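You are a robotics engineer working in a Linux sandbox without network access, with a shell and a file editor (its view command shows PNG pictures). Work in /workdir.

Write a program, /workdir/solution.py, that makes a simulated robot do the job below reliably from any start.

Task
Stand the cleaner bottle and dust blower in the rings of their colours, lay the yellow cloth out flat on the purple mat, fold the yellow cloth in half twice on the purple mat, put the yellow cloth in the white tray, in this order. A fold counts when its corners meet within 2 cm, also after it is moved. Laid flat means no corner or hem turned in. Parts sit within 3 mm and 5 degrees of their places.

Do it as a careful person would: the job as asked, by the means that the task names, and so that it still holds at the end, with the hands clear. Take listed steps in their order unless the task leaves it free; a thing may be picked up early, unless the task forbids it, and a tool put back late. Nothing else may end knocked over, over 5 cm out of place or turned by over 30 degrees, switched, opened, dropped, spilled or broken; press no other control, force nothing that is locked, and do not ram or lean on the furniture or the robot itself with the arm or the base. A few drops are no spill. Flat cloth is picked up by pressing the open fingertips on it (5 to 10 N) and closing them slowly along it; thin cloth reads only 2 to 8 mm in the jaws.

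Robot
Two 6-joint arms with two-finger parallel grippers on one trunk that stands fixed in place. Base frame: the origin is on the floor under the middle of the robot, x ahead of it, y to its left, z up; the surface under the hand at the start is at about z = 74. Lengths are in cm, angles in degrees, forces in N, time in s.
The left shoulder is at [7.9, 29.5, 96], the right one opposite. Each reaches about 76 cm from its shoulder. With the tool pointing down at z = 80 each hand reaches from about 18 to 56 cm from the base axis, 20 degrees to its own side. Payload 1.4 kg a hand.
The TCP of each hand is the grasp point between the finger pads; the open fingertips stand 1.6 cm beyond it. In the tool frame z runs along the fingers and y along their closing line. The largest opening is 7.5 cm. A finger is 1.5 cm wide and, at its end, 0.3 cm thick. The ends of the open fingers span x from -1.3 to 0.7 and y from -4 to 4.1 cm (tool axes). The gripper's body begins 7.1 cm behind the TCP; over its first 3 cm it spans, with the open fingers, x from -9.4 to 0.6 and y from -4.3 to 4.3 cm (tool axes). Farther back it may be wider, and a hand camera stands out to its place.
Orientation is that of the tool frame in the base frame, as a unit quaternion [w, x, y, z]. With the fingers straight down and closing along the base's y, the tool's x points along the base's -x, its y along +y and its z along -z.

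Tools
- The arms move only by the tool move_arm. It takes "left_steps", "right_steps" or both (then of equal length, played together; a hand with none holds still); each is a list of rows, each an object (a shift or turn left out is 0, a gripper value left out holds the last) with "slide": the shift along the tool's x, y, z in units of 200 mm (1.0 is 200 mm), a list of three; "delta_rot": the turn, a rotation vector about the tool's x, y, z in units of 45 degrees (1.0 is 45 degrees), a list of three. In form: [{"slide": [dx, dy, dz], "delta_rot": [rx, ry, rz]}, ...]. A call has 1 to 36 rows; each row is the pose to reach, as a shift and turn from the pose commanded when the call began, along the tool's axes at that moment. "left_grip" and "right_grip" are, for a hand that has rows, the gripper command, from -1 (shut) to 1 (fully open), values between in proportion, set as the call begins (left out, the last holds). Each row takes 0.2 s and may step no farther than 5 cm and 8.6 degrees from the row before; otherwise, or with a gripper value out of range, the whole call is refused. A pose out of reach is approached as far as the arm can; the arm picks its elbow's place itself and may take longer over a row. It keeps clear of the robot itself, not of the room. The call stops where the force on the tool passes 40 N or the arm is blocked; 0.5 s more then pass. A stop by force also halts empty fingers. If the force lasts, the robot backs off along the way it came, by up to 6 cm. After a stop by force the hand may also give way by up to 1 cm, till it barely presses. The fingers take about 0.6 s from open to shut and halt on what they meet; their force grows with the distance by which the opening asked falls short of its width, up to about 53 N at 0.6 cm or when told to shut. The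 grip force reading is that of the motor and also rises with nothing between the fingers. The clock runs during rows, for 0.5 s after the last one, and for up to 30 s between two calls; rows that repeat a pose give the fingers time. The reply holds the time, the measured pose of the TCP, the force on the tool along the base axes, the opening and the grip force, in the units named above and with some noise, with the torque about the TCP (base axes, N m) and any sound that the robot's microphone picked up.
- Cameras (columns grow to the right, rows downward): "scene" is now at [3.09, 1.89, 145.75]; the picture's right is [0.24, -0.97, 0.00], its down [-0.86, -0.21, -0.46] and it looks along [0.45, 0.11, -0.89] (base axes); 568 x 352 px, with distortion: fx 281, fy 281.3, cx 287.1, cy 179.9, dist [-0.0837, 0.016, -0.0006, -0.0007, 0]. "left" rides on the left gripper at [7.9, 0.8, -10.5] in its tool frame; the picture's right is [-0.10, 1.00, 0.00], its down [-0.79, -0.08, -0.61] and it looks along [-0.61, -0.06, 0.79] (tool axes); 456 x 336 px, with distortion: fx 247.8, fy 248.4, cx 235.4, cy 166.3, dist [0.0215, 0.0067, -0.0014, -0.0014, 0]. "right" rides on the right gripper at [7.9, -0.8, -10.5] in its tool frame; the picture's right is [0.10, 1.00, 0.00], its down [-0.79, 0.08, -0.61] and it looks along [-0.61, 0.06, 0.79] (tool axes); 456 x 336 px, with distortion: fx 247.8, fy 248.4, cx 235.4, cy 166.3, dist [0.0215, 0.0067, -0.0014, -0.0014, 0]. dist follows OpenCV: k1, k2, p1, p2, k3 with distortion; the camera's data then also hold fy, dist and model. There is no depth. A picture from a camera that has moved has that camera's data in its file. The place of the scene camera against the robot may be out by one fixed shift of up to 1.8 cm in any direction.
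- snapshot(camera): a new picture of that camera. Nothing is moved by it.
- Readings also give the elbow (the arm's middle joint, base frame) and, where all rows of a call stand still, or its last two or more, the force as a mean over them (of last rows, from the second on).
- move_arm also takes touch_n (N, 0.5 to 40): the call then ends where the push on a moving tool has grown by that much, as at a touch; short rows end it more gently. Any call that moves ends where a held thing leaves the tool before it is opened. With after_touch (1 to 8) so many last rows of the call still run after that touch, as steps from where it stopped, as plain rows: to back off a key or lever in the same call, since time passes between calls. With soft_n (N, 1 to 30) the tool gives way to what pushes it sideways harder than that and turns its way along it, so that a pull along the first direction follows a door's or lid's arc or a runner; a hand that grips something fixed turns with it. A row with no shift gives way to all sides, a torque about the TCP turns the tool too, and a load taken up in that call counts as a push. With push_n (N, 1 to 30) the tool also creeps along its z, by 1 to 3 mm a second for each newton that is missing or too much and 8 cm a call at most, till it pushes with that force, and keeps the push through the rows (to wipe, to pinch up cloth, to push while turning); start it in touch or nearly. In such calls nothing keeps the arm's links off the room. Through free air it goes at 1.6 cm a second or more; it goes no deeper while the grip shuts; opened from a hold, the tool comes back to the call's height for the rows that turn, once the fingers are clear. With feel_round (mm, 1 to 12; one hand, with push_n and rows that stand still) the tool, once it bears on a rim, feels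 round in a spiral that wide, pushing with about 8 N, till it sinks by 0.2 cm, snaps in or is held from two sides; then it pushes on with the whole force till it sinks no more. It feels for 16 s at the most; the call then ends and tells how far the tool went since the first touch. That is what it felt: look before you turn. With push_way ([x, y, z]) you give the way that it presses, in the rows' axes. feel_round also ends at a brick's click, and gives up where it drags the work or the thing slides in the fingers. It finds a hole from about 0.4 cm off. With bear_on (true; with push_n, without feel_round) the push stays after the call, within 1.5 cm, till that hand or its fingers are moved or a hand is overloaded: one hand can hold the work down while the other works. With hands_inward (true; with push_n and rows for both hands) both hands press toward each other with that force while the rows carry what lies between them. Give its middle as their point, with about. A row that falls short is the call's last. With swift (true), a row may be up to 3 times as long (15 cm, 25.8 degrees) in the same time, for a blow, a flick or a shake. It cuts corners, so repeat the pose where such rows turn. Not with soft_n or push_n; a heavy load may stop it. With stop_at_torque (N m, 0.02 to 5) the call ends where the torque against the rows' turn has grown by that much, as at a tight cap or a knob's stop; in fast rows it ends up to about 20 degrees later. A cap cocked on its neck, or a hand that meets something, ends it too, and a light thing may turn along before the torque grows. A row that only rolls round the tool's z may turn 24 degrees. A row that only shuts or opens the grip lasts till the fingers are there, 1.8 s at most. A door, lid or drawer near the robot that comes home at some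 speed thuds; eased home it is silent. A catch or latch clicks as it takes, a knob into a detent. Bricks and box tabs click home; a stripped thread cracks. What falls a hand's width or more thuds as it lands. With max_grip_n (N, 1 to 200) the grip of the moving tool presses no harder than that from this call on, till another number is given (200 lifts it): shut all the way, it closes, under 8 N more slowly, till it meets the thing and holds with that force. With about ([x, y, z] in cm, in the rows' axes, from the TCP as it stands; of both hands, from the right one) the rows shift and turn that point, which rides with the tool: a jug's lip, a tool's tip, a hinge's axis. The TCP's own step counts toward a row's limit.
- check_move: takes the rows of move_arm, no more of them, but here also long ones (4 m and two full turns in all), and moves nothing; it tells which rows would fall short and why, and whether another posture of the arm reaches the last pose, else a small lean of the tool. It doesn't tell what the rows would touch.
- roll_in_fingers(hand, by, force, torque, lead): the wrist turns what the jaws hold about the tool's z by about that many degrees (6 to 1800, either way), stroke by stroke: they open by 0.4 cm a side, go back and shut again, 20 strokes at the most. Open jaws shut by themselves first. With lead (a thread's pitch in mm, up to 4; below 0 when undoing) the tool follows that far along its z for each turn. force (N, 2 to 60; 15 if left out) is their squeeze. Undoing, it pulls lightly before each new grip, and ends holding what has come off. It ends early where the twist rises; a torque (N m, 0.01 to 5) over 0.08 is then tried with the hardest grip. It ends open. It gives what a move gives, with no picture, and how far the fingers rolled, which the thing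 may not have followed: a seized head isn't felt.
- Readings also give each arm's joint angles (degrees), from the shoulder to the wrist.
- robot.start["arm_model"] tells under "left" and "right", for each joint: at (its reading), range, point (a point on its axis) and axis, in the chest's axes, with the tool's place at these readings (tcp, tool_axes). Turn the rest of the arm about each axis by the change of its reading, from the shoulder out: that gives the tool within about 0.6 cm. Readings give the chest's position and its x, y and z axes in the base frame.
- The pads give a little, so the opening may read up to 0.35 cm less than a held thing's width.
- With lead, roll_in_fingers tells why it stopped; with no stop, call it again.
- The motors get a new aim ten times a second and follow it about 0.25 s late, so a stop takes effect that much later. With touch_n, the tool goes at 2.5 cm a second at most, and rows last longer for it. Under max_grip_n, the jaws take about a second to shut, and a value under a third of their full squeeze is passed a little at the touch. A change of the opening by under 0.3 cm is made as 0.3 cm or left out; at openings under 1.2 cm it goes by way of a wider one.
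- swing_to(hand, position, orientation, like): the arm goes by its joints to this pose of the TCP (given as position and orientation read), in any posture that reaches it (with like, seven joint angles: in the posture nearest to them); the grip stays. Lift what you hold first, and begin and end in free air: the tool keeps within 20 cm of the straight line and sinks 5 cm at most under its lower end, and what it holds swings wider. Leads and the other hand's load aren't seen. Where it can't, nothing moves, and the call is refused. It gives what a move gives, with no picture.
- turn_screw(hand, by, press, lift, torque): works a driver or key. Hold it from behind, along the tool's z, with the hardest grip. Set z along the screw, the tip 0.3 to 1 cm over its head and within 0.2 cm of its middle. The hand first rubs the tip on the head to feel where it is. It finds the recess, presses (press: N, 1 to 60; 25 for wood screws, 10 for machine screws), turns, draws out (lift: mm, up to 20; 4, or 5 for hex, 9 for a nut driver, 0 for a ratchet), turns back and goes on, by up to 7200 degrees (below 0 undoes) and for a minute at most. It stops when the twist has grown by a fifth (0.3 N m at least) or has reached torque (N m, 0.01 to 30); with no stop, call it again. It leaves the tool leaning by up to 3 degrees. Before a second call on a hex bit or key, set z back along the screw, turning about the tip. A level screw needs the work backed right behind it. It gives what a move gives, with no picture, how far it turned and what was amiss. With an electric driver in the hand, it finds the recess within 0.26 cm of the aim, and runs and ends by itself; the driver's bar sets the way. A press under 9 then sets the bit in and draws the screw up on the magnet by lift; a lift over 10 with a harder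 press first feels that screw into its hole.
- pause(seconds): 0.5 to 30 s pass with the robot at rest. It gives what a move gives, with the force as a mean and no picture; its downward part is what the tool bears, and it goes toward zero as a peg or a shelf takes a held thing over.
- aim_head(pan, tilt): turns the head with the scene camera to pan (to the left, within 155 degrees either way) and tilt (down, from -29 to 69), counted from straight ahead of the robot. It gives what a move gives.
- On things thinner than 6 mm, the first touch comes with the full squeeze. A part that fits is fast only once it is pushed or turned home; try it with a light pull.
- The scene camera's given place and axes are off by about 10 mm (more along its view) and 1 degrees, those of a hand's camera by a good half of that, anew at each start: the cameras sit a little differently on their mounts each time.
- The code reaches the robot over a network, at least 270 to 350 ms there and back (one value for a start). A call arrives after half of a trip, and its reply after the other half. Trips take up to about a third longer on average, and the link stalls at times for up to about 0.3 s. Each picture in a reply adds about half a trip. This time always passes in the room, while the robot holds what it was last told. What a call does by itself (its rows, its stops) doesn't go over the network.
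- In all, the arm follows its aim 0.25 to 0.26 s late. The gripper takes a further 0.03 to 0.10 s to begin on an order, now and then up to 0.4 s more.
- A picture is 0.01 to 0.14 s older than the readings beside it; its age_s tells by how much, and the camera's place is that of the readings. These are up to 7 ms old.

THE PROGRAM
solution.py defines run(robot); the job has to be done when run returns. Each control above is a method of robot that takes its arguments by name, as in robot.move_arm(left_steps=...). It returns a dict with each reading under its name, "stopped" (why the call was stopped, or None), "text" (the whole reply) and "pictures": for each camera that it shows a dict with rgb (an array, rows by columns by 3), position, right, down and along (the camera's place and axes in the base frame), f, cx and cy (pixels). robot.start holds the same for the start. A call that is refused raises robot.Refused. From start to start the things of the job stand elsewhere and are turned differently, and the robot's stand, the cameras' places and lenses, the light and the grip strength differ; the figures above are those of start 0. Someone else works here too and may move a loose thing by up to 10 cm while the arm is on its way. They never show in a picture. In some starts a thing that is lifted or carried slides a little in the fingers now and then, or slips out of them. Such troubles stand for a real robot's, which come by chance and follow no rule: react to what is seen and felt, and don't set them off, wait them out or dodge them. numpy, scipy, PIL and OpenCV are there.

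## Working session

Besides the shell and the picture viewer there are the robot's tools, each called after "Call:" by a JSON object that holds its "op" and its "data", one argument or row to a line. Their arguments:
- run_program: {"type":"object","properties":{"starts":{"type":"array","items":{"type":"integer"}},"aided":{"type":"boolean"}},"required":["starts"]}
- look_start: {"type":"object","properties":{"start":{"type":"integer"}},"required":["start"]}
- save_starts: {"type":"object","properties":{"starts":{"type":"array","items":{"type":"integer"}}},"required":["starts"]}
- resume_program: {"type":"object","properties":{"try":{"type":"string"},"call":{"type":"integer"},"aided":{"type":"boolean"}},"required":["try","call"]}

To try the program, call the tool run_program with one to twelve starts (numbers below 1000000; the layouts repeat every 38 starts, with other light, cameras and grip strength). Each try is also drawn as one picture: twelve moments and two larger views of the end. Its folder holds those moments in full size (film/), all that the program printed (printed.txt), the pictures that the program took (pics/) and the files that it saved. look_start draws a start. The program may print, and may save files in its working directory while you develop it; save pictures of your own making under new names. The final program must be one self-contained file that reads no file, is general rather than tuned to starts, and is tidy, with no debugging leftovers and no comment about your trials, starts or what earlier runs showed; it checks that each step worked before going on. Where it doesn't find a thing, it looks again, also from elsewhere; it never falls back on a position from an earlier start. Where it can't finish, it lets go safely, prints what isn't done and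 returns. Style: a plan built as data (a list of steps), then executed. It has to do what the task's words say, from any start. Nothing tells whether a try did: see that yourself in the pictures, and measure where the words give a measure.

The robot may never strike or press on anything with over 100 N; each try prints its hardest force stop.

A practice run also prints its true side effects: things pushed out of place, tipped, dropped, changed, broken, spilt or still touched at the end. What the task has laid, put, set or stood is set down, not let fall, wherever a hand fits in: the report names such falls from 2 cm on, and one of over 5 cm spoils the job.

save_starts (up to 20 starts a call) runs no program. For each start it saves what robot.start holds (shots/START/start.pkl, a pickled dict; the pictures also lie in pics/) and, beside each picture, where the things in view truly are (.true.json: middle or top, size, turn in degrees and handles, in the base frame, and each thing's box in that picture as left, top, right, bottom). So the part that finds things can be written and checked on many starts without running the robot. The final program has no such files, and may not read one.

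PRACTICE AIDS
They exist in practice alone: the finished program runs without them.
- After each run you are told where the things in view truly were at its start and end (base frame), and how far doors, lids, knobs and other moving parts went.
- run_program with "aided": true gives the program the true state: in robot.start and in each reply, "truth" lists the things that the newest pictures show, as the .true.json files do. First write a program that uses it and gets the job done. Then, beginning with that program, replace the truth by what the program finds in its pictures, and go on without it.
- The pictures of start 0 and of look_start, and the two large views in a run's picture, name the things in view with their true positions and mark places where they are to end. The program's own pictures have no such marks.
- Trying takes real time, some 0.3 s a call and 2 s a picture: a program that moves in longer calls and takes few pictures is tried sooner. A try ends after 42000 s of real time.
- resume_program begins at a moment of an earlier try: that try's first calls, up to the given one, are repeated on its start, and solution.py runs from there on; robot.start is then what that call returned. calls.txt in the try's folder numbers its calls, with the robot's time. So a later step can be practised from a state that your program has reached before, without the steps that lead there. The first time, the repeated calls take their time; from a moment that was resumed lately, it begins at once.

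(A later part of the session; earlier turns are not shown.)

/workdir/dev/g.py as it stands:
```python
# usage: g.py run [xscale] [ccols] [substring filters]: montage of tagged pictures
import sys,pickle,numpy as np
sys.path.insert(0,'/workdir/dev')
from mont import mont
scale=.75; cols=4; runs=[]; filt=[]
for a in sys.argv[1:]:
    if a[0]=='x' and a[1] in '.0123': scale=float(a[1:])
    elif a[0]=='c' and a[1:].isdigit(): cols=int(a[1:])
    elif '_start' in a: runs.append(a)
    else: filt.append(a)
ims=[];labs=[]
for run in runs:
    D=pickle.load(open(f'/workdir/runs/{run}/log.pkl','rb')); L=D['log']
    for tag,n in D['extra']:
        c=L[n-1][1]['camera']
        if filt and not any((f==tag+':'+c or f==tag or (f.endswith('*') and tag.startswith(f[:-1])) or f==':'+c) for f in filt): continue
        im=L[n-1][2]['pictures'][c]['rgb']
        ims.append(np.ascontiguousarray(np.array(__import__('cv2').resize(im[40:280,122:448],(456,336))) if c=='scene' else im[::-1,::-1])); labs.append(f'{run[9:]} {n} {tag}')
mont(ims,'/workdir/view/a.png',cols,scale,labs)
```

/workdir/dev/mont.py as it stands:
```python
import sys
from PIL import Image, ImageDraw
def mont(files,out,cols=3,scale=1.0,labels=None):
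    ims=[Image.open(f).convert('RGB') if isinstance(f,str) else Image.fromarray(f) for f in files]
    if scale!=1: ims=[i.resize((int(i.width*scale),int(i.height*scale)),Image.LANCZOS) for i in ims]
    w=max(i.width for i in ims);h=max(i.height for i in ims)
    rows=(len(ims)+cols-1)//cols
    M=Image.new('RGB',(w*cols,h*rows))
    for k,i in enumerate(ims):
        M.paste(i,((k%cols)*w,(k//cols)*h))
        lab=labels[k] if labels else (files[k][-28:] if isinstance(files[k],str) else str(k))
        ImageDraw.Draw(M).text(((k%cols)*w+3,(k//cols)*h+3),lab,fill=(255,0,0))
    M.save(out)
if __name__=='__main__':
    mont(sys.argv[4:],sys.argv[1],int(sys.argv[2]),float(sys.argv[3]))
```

View /workdir/view/a.png

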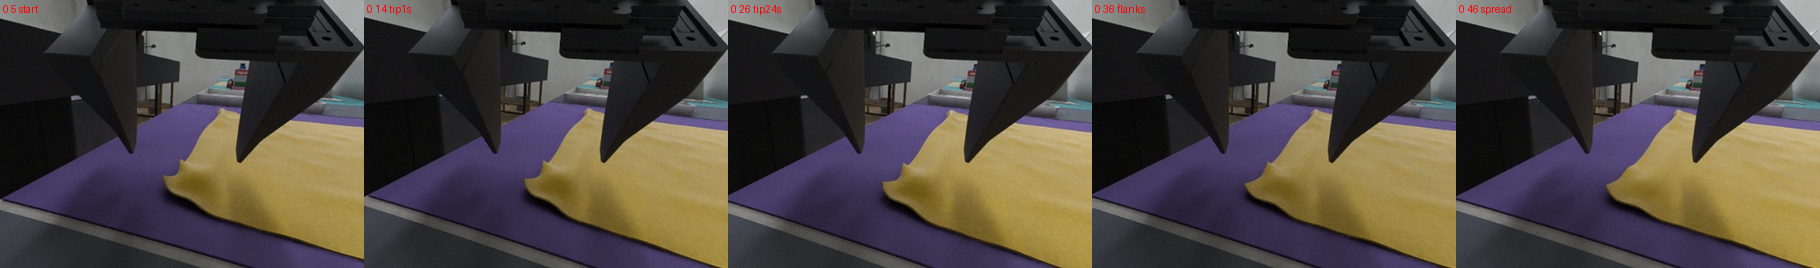

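```bash
cd /workdir && for r in 019 020 021 022 024 025; do echo "## $r"; tail -n 14 runs/${r}_start0/solution.py | sed -n '/def run/,/except/p' | cut -c1-200; grep -E "pinched|<" runs/${r}_start0/dbg.txt | cut -c1-175 | head -12; done 2>&1 | head -120; sed -n '/def lay_by\|def drape\|def lay_down\|def lay(/,/^$/p' old/80_cloth_v1.py | cut -c1-190
```

```text
## 019
def run(robot):
    dbg('t', robot.start['t'], os.getcwd(), time.time())
    try:
        if robot.start['right_finger_gap'] < 1: exp_lay(robot, 1.9, 1.2, 3.2)
        else: fold_test(robot, 7, 0)
    except (Trouble, Setback) as e:
[6]   <before> t=273 open 0.77 top 2.3 (35.9 26.3 0.1) (60.7 21.0 0.5) (60.3 -8.8 0.6) (39.2 -8.5 1.2) sides [25.4 29.8 21.1 35. ]
[14] pinched left [38.44 25.16] yaw -84 lean 5 gap 0.23 7.3
[24]   <trouble> t=309 open 0.74 top 2.3 (37.6 26.2 1.1) (59.7 21.0 0.4) (60.3 -8.8 0.7) (39.0 -7.8 1.0) sides [22.8 29.8 21.3 34. ]
## 020
def run(robot):
    dbg('t', robot.start['t'], os.getcwd(), time.time())
    try:
        if robot.start['right_finger_gap'] < 1: exp_lay(robot, 1.9, 1.2, 3.2)
        else: fold_test(robot, 7, 0)
    except (Trouble, Setback) as e:
[2]   <before> t=337 open 0.94 top 2.8 (60.4 -9.1 0.1) (27.2 -14.6 0.2) (25.8 16.5 0.4) (58.9 23.2 1.8) sides [33.6 31.2 33.9 32.4]
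[10] pinched left [43.23 19.31] yaw -80 lean 8 gap 0.2 52.1
[18] pinched right [ 45.12 -10.68] yaw -262 lean 8 gap 0.16 53.0
[20]   <hang1> t=375 open 0.12 top 21.3 (55.0 -13.1 5.8) (55.6 -12.2 2.0) (56.2 22.4 4.2) (58.6 20.3 5.9) sides [ 3.9 34.8  3.6 33.7]
[28]   <fold1> t=390 open 0.52 top 2.9 (46.9 -14.0 0.1) (50.8 -12.3 0.9) (48.6 22.9 0.1) (47.4 21.2 1.6) sides [ 4.2 35.3  2.6 35.2]
[34] pinched left [41.09  4.93] yaw 3 lean 8 gap 0.48 8.7
[37]   <hang2> t=412 open 0.10 top 22.5 (48.4 -12.1 5.8) (49.4 -8.3 2.9) (48.1 -5.2 5.8) (45.4 -4.3 7.9) sides [4.9 4.4 3.5 8.5]
[43]   <fold2> t=424 open 0.25 top 5.0 (47.4 -2.5 0.9) (50.7 -3.7 0.4) (49.6 -1.0 0.7) (46.4 3.4 0.1) sides [3.6 3.  5.5 6. ]
## 021
def run(robot):
    dbg('t', robot.start['t'], os.getcwd(), time.time())
    try:
        if robot.start['right_finger_gap'] < 1: exp_lay(robot, 1.9, 1.2, 3.2)
        else: fold_test(robot, 7, 0)
    except (Trouble, Setback) as e:
[6]   <before> t=273 open 0.77 top 2.3 (35.9 26.3 0.1) (60.7 21.0 0.5) (60.3 -8.8 0.6) (39.2 -8.5 1.2) sides [25.4 29.8 21.1 35. ]
[14] pinched left [38.3  25.01] yaw -84 lean 5 gap 0.2 8.1
[33] pinched right [41.05 -5.58] yaw -264 lean 5 gap 0.23 53.1
[36]   <hang> t=330 open 0.14 top 39.7 (66.2 21.5 37.9) (72.6 18.3 7.3) (72.3 -15.7 8.8) (66.9 -13.1 36.6) sides [31.4 34.  28.4 34.6]
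[48]   <lay2> t=352 open 0.97 top 1.4 (28.1 21.8 0.1) (63.2 19.8 0.2) (62.0 -15.5 0.4) (28.8 -13.5 0.5) sides [35.1 35.3 33.2 35.3]
[63]   <slid> t=379 open 0.98 top 1.1 (33.7 22.8 0.1) (68.8 18.3 0.2) (65.4 -15.4 0.5) (30.4 -12.5 0.8) sides [35.4 33.8 35.1 35.5]
## 022
[2]   <before> t=353 open 0.97 top 1.4 (28.1 21.8 0.1) (63.2 19.8 0.2) (62.0 -15.5 0.4) (28.8 -13.5 0.5) sides [35.1 35.3 33.2 35.3]
[15]   <taut> t=381 open 0.97 top 1.4 (27.8 21.8 0.1) (63.2 19.8 0.2) (62.0 -15.5 0.4) (28.1 -13.4 0.6) sides [35.4 35.3 33.9 35.2]
[19]   <trouble> t=389 open 0.97 top 1.4 (27.8 21.8 0.1) (63.2 19.8 0.2) (62.0 -15.5 0.4) (28.1 -13.4 0.6) sides [35.4 35.3 33.9 35.2]
## 024
def run(robot):
    try:
        w, d = resumed(robot, '018_start0/stood'); WORK.pop()
        for p, opening, force, lean in (((46, 4), 7.5, 6, 5), ((46, 10), 7.5, 12, 5), ((46, -3), 5, 12, 5), ((46, 4), 5, 6, 30), ((46, 10), 7.5, 3, 5), ((33.5, 4), 5, 6, 5)):
            probe(d, 'left', np.array(p, float), facing(2, lean), opening, force, tag='lean %d' % lean)
        for force, v in ((3, 3), (10, 3)):
            C0 = corners_now(d); slide(d, {'left': np.array([44., 17])}, np.array([0, v]), force)
            dbg('SLIDE', force, ' '.join('(%.1f %.1f)' % tuple(v[:2]) for v in corners_now(d) - C0))
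    except (Trouble, Setback) as e:
## 025
def run(robot):
    try:
        w, d = resumed(robot, '018_start0/stood')
        smooth_release(d, heading(180))
        sheet = report(d, 'flat'); P = sheet.points[sheet.four(w.survey.mat_yaw)]
        way = fold(d, {'left': (P[2], P[3]), 'right': (P[0], P[1])}, {'left': 8, 'right': 8}, {'left': 1.3, 'right': 1.3}, 3.8, -1, 48, np.array([37, -3]))
        sheet = report(d, 'fold1'); dbg('GAPS', corner_gaps(robot)); P = sheet.points[sheet.four(bearing(way) + 90)]
        fold(d, {'left': (P[2], P[3]), 'right': (P[0], P[1])}, {'left': 28, 'right': 28}, {'left': 2.3, 'right': 2.0}, 4.5, -1, 0, np.array([36, 12]), force=12, height=.4, twist=8)
        sheet = report(d, 'fold2'); dbg('GAPS', corner_gaps(robot)); closeup(d, 'packet')
    except (Trouble, Setback) as e:
[7]   <flat> t=353 open 0.99 top 0.7 (24.7 22.1 0.1) (60.1 21.5 0.2) (60.1 -13.7 0.4) (24.4 -13.5 0.6) sides [35.4 35.2 35.7 35.6]
[16]   <c> t=370 open 0.99 top 0.7 (24.7 22.1 0.1) (60.1 21.5 0.2) (60.1 -13.7 0.4) (24.4 -13.5 0.6) sides [35.4 35.2 35.7 35.6]
[18]   <c> t=378 open 0.90 top 1.6 (28.6 22.9 0.1) (58.7 21.4 0.2) (58.2 -14.2 0.3) (25.9 -12.7 0.6) sides [30.2 35.6 32.3 35.7]
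[23]   <hang> t=386 open 0.12 top 21.0 (38.6 27.1 5.3) (42.1 27.8 3.9) (66.9 2.6 4.2) (64.3 2.6 3.5) sides [ 3.9 35.4  2.7 35.6]
[25]   <trouble> t=392 open 0.47 top 5.3 (36.5 24.4 0.5) (39.7 25.3 0.1) (65.5 1.2 0.3) (64.2 1.7 0.1) sides [ 3.3 35.3  1.4 35.9]
```

```bash
cd /workdir && cut -c1-170 runs/024_start0/dbg.txt | grep -v pressed | head -30; grep -v pressed runs/027_start0/dbg.txt | cut -c1-170 | head -40; python dev/g.py 027_start0 x.7 c5
```

```text
[10] PROBE lean 5 [46.  4.] open 7.5 force 6 gap 0.36 0.35 10.7 moved (0.0 0.0) (1.7 -4.0) (3.0 4.2) (0.1 0.2)
[17]    net (-0.1 0.0) (2.0 -3.5) (2.5 2.9) (0.0 0.2)
[27] PROBE lean 5 [46. 10.] open 7.5 force 12 gap 0.37 0.36 15.2 moved (1.0 -1.9) (-0.7 -1.6) (0.4 0.6) (0.4 0.9)
[34]    net (1.4 -2.0) (0.2 -0.4) (0.4 0.8) (0.4 1.1)
[35]    REACH left hand  row 6 (row 6: the arm can't take that pose from this posture; short by 0.5 cm and 0.0 degrees)
[43] PROBE lean 5 [46. -3.] open 5 force 12 gap 0.26 0.19 53.2 moved (0.0 0.0) (0.0 0.0) (0.4 1.7) (0.0 0.0)
[50]    net (0.0 0.0) (0.0 0.1) (0.2 0.1) (0.1 0.0)
[59] PROBE lean 30 [46.  4.] open 5 force 6 gap 0.34 0.32 9.7 moved (0.0 -0.1) (0.4 -1.0) (0.0 0.0) (0.0 0.0)
[66]    net (0.0 -0.1) (0.5 -1.2) (0.1 0.2) (0.0 0.0)
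[75] PROBE lean 5 [46. 10.] open 7.5 force 3 gap 0.3 0.3 52.9 moved (0.0 0.0) (-0.7 -1.5) (0.0 0.0) (0.0 0.0)
[82]    net (0.4 -0.1) (-0.1 0.1) (0.0 0.0) (0.0 0.0)
[91] PROBE lean 5 [33.5  4. ] open 5 force 6 gap 0.28 0.28 22.5 moved (-0.4 0.3) (0.0 -0.2) (-2.0 -0.3) (-1.8 -0.1)
[98]    net (-0.5 0.2) (-0.2 -0.4) (-2.2 -0.2) (-2.0 0.1)
[104] slid {'left': (array([0.19, 1.78, 0.01]), array([-0.5, -2.8,  4.4]))}
[106] SLIDE 3 (0.2 1.1) (0.5 0.9) (0.0 0.0) (0.0 0.0)
[113] slid {'left': (array([0.21, 1.  , 0.04]), array([ 0.8, -6.6, 12.6]))}
[115] SLIDE 10 (0.0 0.7) (0.3 1.1) (0.0 0.0) (0.0 0.0)
[2]   <before> t=414 open 0.51 top 2.1 (47.6 22.2 0.5) (47.9 20.8 0.6) (46.6 -14.8 0.3) (49.1 -12.9 0.1) sides [ 1.4 35.6  3.1 35.1]
[2] before share 0.508 sides [17.3 34.7 16.8 35.3] diag [39.  38.8] ang [100, 127, 96, 99] dev -1.8/0.0 -0.4/0.0 -0.3/0.0 -0.6/0.1
[3]   <c> t=414 open 0.51 top 2.1 (47.6 22.2 0.5) (47.9 20.8 0.6) (46.6 -14.8 0.3) (49.1 -12.9 0.1) sides [ 1.4 35.6  3.1 35.1]
[3] edges {'right': (array([31.11,  3.95]), array([1.  , 0.03])), 'left': (array([48.81,  3.85]), array([-1.  , -0.03]))} [[ 31.78 -13.67]
 [ 49.06 -12.67]
 [ 47.73  21.96]
 [ 30.89  21.59]]
[9] pinched right [32.51  4.  ] yaw -268 lean 30 gap 0.8 53.0
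[14] edge shift -0.5305038293706643
[19] pinched left [46.88  3.78] yaw -88 lean 30 gap 0.25 52.9
[20] apart 12.647046256321053 span 12.200357440909382
[22]   <hang> t=449 open 0.14 top 21.3 (47.3 -0.5 4.9) (47.3 -0.3 7.2) (46.0 -11.6 4.6) (46.5 -7.6 4.4) sides [ 2.3 11.7  4.   7.2]
[24] [array([ 4.75, -3.19,  1.1 ]), array([ 0.66,  0.56, -0.99])]
[28]   <laid> t=454 open 0.28 top 3.3 (48.9 4.5 0.1) (49.3 7.5 0.1) (48.2 -0.9 0.3) (49.2 0.6 0.1) sides [3.  8.5 1.8 3.9]
[28] GAPS max 8.5  (-0.0 1.6 0.1) (0.4 4.6 0.1) (-0.7 -3.8 0.3) (0.3 -2.3 0.1)
[34]   <fold2> t=464 open 0.28 top 3.0 (48.9 4.5 0.1) (49.3 7.5 0.1) (48.1 -1.0 0.3) (49.2 0.6 0.1) sides [3.  8.6 2.  3.9]
[34] fold2 share 0.280 sides [16.1 20.7 15.9 18.7] diag [26.2 24.4] ang [99, 109, 99, 123] dev -0.4/0.0 -1.2/0.0 -0.7/0.0 -1.0/0.0
[34] GAPS max 8.6  (-0.0 1.6 0.1) (0.4 4.6 0.1) (-0.8 -3.9 0.3) (0.4 -2.3 0.1)
[35]   <closeup> t=464 open 0.28 top 3.0 (48.9 4.5 0.1) (49.3 7.5 0.1) (48.1 -1.0 0.3) (49.2 0.6 0.1) sides [3.  8.6 2.  3.9]
```

View /workdir/view/a.png

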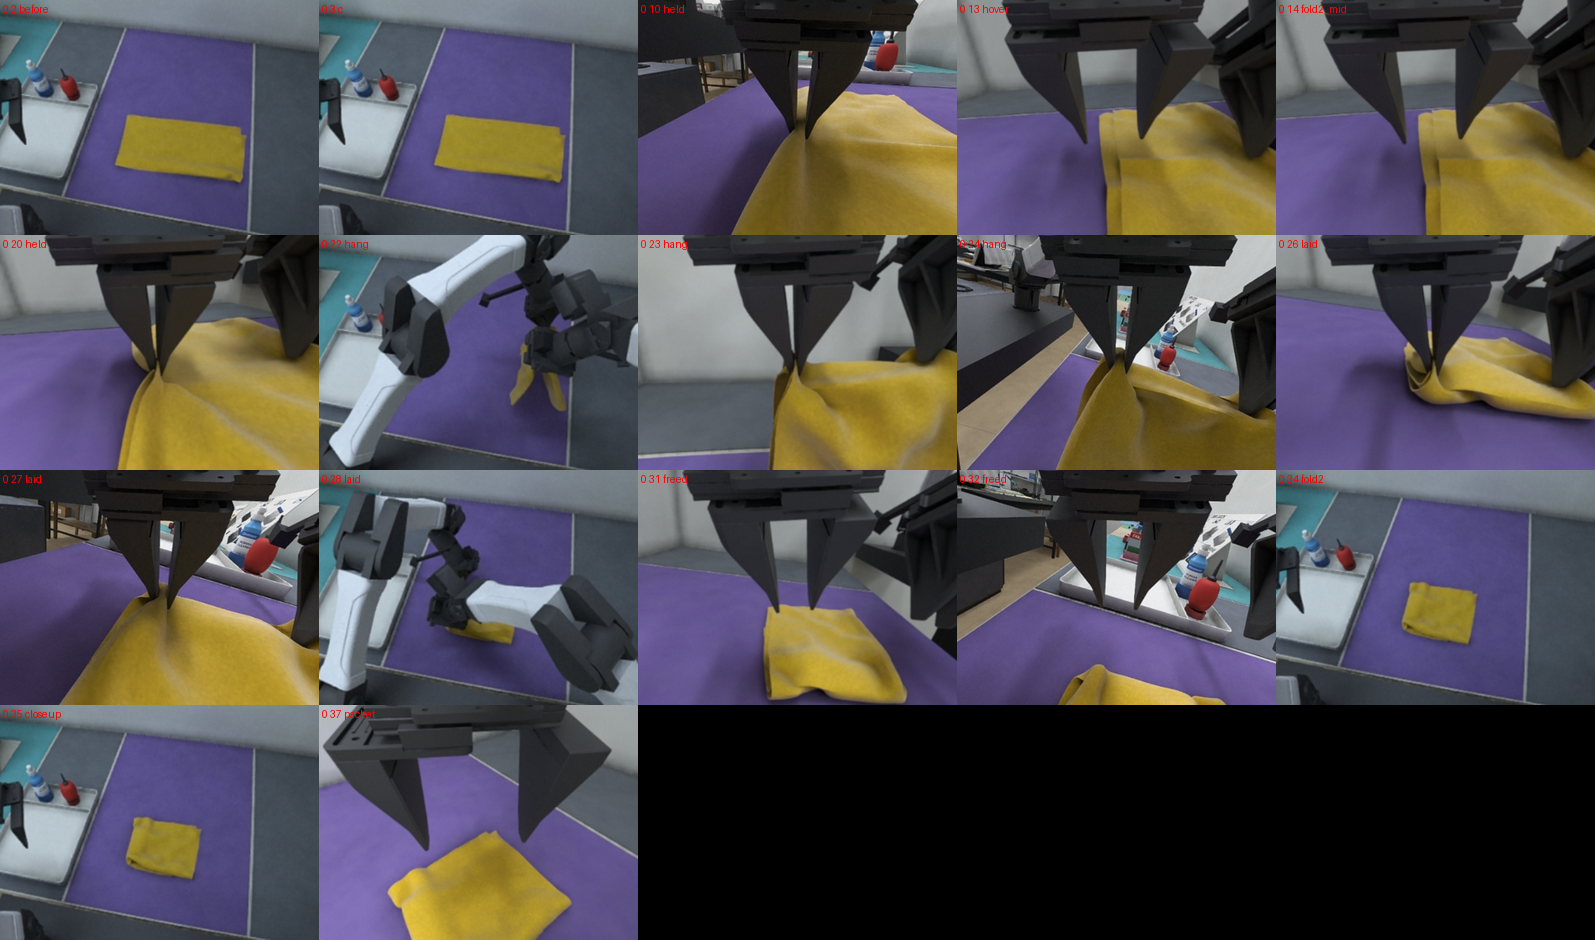

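```bash
cd /workdir && sed -n '120,134p' old/x_v1.py | cut -c1-250; tail -n 16 runs/026_start0/solution.py | sed -n '/def run/,/except/p' | cut -c1-220; grep -v "pressed\|pinched" runs/026_start0/dbg.txt | cut -c1-190 | head -30; for r in 035 036 037 038 039 040 041 042 043 044 045 046 047 048 049 050; do echo "## $r: $(tail -n 12 runs/${r}_*/solution.py | sed -n '/def run/,/except/p' | grep -vE 'def run|try|except|resumed' | tr -s ' ' | tr '\n' ' ' | cut -c1-200)"; grep -E "GAPS|max " runs/${r}_*/dbg.txt | tail -n 2 | cut -c1-120; done
```

```text
def rel(d, h, C, n):
    "corners as (along n, along left of n, height) from the fingertips"
    t = d.arms[h].pose[0] + TIP * d.arms[h].pose[1][:, 2]; C = own(C)
    return ' '.join('(%.1f %.1f %.1f)' % ((c[:2] - t[:2]) @ n, (c[:2] - t[:2]) @ left_of(n), c[2]) if length(c[:2] - t[:2]) < 12 else '-' for c in C)
def edge(d, h, e, n, yaw, opening, out, force, lean=10, tilt=0, lift=5, restore=True, tag='edge'):
    w = d.worker; arm = d.arms[h]; p = np.array(e) + (opening / 2 - out) * n
    axes = turn(at(left_of(n) * tilt, 0)) @ facing(yaw, lean)
    w.travel(h, d.touching(p, axes, 4), opening=opening, hold=1)
    d.press(h, p, axes, force); peek(tag + '0', h); C0 = corners_now(d); dbg(tag, 'open', opening, 'out', out, 'force', force, 'tilt', tilt, 'before', rel(d, h, C0, n))
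    w.rig.move({h: arm.goal}, hold=7, opening=0, **d.pressing(h, force)); peek(tag + '1', h); dbg('   closed', arm.gap, rel(d, h, corners_now(d), n))
    w.sweep({h: [shifted(w.tips(h), lift * UP)]}, step=1); peek(tag + '2', h); dbg('   lifted', arm.gap, rel(d, h, corners_now(d), n))
    if restore:
        d.press(h, p, axes, force); w.rig.move({h: arm.goal}, hold=7, opening=opening, **d.pressing(h, force))
        w.sweep({h: [shifted(w.tips(h), z * UP) for z in (1.5, 5)]}); peek(tag + '3', h)
        dbg('   net', ' '.join('(%.1f %.1f)' % tuple(v[:2]) for v in corners_now(d) - C0))
def run(robot):
    try:
        w, d = resumed(robot, '018_start0/stood'); WORK.pop(); w.park()
        X, Y = np.array([1., 0]), np.array([0, 1.])
        C = own(corners_now(d)); edge(d, 'left', [C[:2, 0].max(), C[:2, 1].min() - 2], -X, -90, 4.5, .8, 6)
        C = own(corners_now(d)); edge(d, 'right', [C[2:, 0].min() - 2, C[2:, 1].min()], Y, 0, 5.5, .6, 6)
        C = own(corners_now(d)); edge(d, 'left', [C[:2, 0].max(), C[:2, 1].min() - 2], -X, -90, 6, 1.5, 10)
        C = own(corners_now(d)); edge(d, 'right', [C[2:, 0].max(), C[2:, 1].max() + 2], -X, 90, 7, 1, 10)
    except (Trouble, Setback) as e:
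[8] edge open 4.5 out 0.8 force 6 tilt 0 before (-1.1 -3.3 0.5) (-1.4 -1.9 0.6) - -
[11]    closed 0.28 (0.5 -3.0 0.7) (0.5 -1.7 0.6) - -
[14]    lifted 0.28 (0.5 -3.0 4.9) (0.6 -1.6 4.9) - -
[21]    net (0.2 0.4) (-0.5 -0.3) (0.3 0.8) (0.3 0.7)
[29] edge open 5.5 out 0.6 force 6 tilt 0 before - - (-2.1 -2.0 0.3) (-0.3 -4.5 0.1)
[32]    closed 0.24 - - (0.1 -0.8 0.4) (-0.7 -2.9 0.5)
[35]    lifted 0.24 - - (0.0 -0.8 4.6) (-0.7 -4.1 0.1)
[43]    net (0.2 -0.1) (2.3 -1.8) (-1.4 -0.6) (-0.4 -0.2)
[51] edge open 6 out 1.5 force 10 tilt 0 before (-0.2 -5.6 0.9) (-1.7 -1.9 0.5) - -
[54]    closed 0.74 (-1.1 -5.1 1.5) (0.2 -1.8 0.6) - -
[57]    lifted 0.7 (-0.0 -5.8 4.7) (0.4 -1.7 4.5) - -
[65]    net (1.1 0.2) (0.1 -0.2) (0.7 0.0) (0.6 0.4)
[73] edge open 7 out 1 force 10 tilt 0 before - - (0.7 4.7 0.2) (-2.5 2.0 0.1)
[76]    closed 0.4 - - (0.2 3.0 3.8) (-0.1 1.6 1.0)
[79]    lifted 0.35 - - (0.8 2.9 7.8) (0.0 1.7 5.0)
[87]    net (-0.1 -0.1) (0.6 -0.4) (1.6 -1.1) (0.2 -0.6)
## 035: 
[23] GAPS [2.0, 35.5, 35.3, 35.1, 34.9, 1.6] CALL 23
[56] GAPS max 1.3  (-0.5 -0.6 1.1) (0.3 0.4 1.1) (0.2 0.2 0.3) (0.1 -0.1 0.4)
## 036:  to_tray(d, anchored=v == 1) 
 [ 35.71   7.49]] max 1.3  (-0.5 -0.6 1.1) (0.3 0.4 1.1) (0.2 0.2 0.3) (0.1 -0.1 0.4)
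[10] closed 0.0 max 1.3  (-0.5 -0.6 1.1) (0.3 0.4 1.1) (0.2 0.2 0.3) (0.1 -0.1 0.4)
## 037:  to_tray(d, anchored=v == 1) 
 [ 35.71   7.49]] max 1.3  (-0.5 -0.6 1.1) (0.3 0.4 1.1) (0.2 0.2 0.3) (0.1 -0.1 0.4)
[13] closed 0.0 max 1.3  (-0.5 -0.6 1.1) (0.3 0.4 1.1) (0.2 0.2 0.3) (0.1 -0.1 0.4)
## 038:  to_tray(d, anchored=v == 1) 
[20] laid max 5.6  (0.1 -2.2 0.8) (1.4 -0.3 0.9) (0.1 3.4 0.5) (-1.7 -0.8 1.4)
[27] GAPS max 5.8  (0.1 -2.4 0.8) (1.5 -0.4 0.9) (0.1 3.4 0.5) (-1.6 -0.7 1.4)
## 039:  to_tray(d, anchored=v == 1) 
[23] laid max 3.6  (-0.7 -1.5 0.7) (0.1 -0.1 1.0) (0.7 1.8 0.5) (-0.1 -0.1 0.5)
[30] GAPS max 3.6  (-0.7 -1.5 0.7) (0.1 -0.2 0.9) (0.6 1.8 0.5) (-0.1 -0.1 0.5)
## 040:  to_tray2(d, **[dict(along=4.5), dict(diagonal=True, lean=35), dict(along=8)][v]) 
[21] laid max 7.4  (-1.7 -2.1 2.7) (0.1 -1.0 3.2) (3.1 3.3 0.7) (-1.5 -0.2 0.5)
[29] GAPS max 7.9  (-1.5 -2.5 0.5) (-0.2 -1.9 0.5) (3.0 4.0 0.8) (-1.3 0.4 0.5) {'name': 'yellow cloth', 'centre': [38.0
## 041:  to_tray2(d, **[dict(along=4.5), dict(diagonal=True, lean=35), dict(along=8)][v]) 
 [ 35.71   7.49]] max 1.3  (-0.5 -0.6 1.1) (0.3 0.4 1.1) (0.2 0.2 0.3) (0.1 -0.1 0.4)
[14] closed 0.0 max 1.3  (-0.5 -0.6 1.1) (0.3 0.4 1.2) (0.2 0.2 0.3) (0.1 -0.1 0.4)
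## 042:  to_tray2(d, **[dict(along=4.5), dict(diagonal=True, lean=35), dict(along=8)][v]) 
[21] laid max 27.3  (1.0 2.7 0.9) (-1.1 14.5 0.5) (-0.5 -12.8 0.1) (0.7 -4.4 4.3)
[31] GAPS max 26.4  (1.0 2.8 0.8) (-1.0 14.5 0.5) (-0.5 -11.9 0.2) (0.6 -5.4 1.8) {'name': 'yellow cloth', 'centre': [37
## 043:  to_tray3(d, **[dict(anchored=True), dict(opening=4), dict(opening=4, hang=True)][v]) 
[23] laid max 2.0  (-0.4 -0.3 1.3) (0.6 1.3 1.0) (0.0 -0.6 0.8) (-0.3 -0.5 0.9)
[30] GAPS max 2.0  (-0.4 -0.3 1.3) (0.7 1.3 1.0) (-0.1 -0.6 0.8) (-0.3 -0.5 0.9)
## 044:  to_tray3(d, **[dict(anchored=True), dict(opening=4), dict(opening=4, hang=True)][v]) 
[20] laid max 2.1  (-0.6 -0.5 1.6) (0.7 1.2 1.1) (0.0 -0.4 0.8) (-0.2 -0.4 0.9)
[27] GAPS max 2.1  (-0.6 -0.5 1.5) (0.7 1.2 1.1) (0.0 -0.3 0.8) (-0.2 -0.3 0.9)
## 045:  to_tray3(d, **[dict(anchored=True), dict(opening=4), dict(opening=4, hang=True)][v]) 
[22] laid max 3.6  (-0.4 -0.4 0.8) (1.6 1.4 0.5) (-1.2 -0.8 0.5) (0.1 -0.3 0.6)
[29] GAPS max 3.5  (-0.5 -0.3 0.8) (1.6 1.4 0.5) (-1.2 -0.7 0.5) (0.1 -0.3 0.5)
## 046:  flip_trials(d, (5.6, 7.0)[v], [(12, 4.4, 0, 0), (9, 4.4, 0, 0), (9, 2, 0, 0), (15, 4.4, 0, 0), (12, 2, 0, 0)]) 
[34] trial 5.6 (15, 4.4, 0, 0) max 6.6  (-0.5 1.8 4.0) (-0.4 3.2 3.3) (0.5 -2.7 0.3) (0.4 -2.3 1.6)
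[41] trial 5.6 (12, 2, 0, 0) max 6.6  (-0.6 1.7 4.0) (-0.4 3.1 3.2) (0.6 -2.7 0.3) (0.4 -2.2 1.6)
## 047:  flip_trials(d, (5.6, 7.0)[v], [(12, 4.4, 0, 0), (9, 4.4, 0, 0), (9, 2, 0, 0), (15, 4.4, 0, 0), (12, 2, 0, 0)]) 
[34] trial 7.0 (15, 4.4, 0, 0) max 12.6  (-2.7 3.6 4.0) (-3.4 5.4 3.2) (3.0 -5.1 0.3) (3.1 -3.8 1.7)
[41] trial 7.0 (12, 2, 0, 0) max 12.5  (-2.6 3.5 4.1) (-3.4 5.3 3.3) (2.9 -5.1 0.3) (3.0 -3.8 1.7)
## 048:  flip_trials(d, (5.6, 7.0)[v], [(50, 25), (30, 25), (0, 15), (0, -5), (65, 25)]) 
[34] trial 5.6 (0, -5) pitched 3 max 5.6  (-0.3 1.9 1.3) (-0.2 3.1 0.8) (0.2 -2.5 0.3) (0.3 -2.4 0.5)
[41] trial 5.6 (65, 25) pitched 36 max 5.3  (-1.1 -0.5 5.3) (0.0 1.2 4.6) (0.6 -0.6 0.3) (0.4 -0.2 1.6)
## 049:  flip_trials(d, (5.6, 7.0)[v], [(50, 25), (30, 25), (0, 15), (0, -5), (65, 25)]) 
[35] trial 7.0 (0, -5) pitched 0 max 12.6  (0.1 2.3 1.3) (-5.2 5.2 2.4) (2.6 -4.5 0.3) (2.6 -3.0 1.7)
[42] trial 7.0 (65, 25) pitched 30 max 12.9  (-1.0 -0.7 6.9) (-4.8 6.6 2.3) (2.8 -3.7 0.3) (2.9 -2.3 1.6)
## 050:  brush(d, (1.9, 1.3), (0, 4)[v]) 
[11] brushed 1.9 max 1.3  (-0.5 -0.5 1.0) (0.2 0.3 1.0) (0.2 0.2 0.3) (0.1 -0.1 0.4)
[18] brushed 1.3 max 1.3  (-0.5 -0.5 1.0) (0.2 0.3 0.9) (0.2 0.2 0.3) (0.1 -0.1 0.4)
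```

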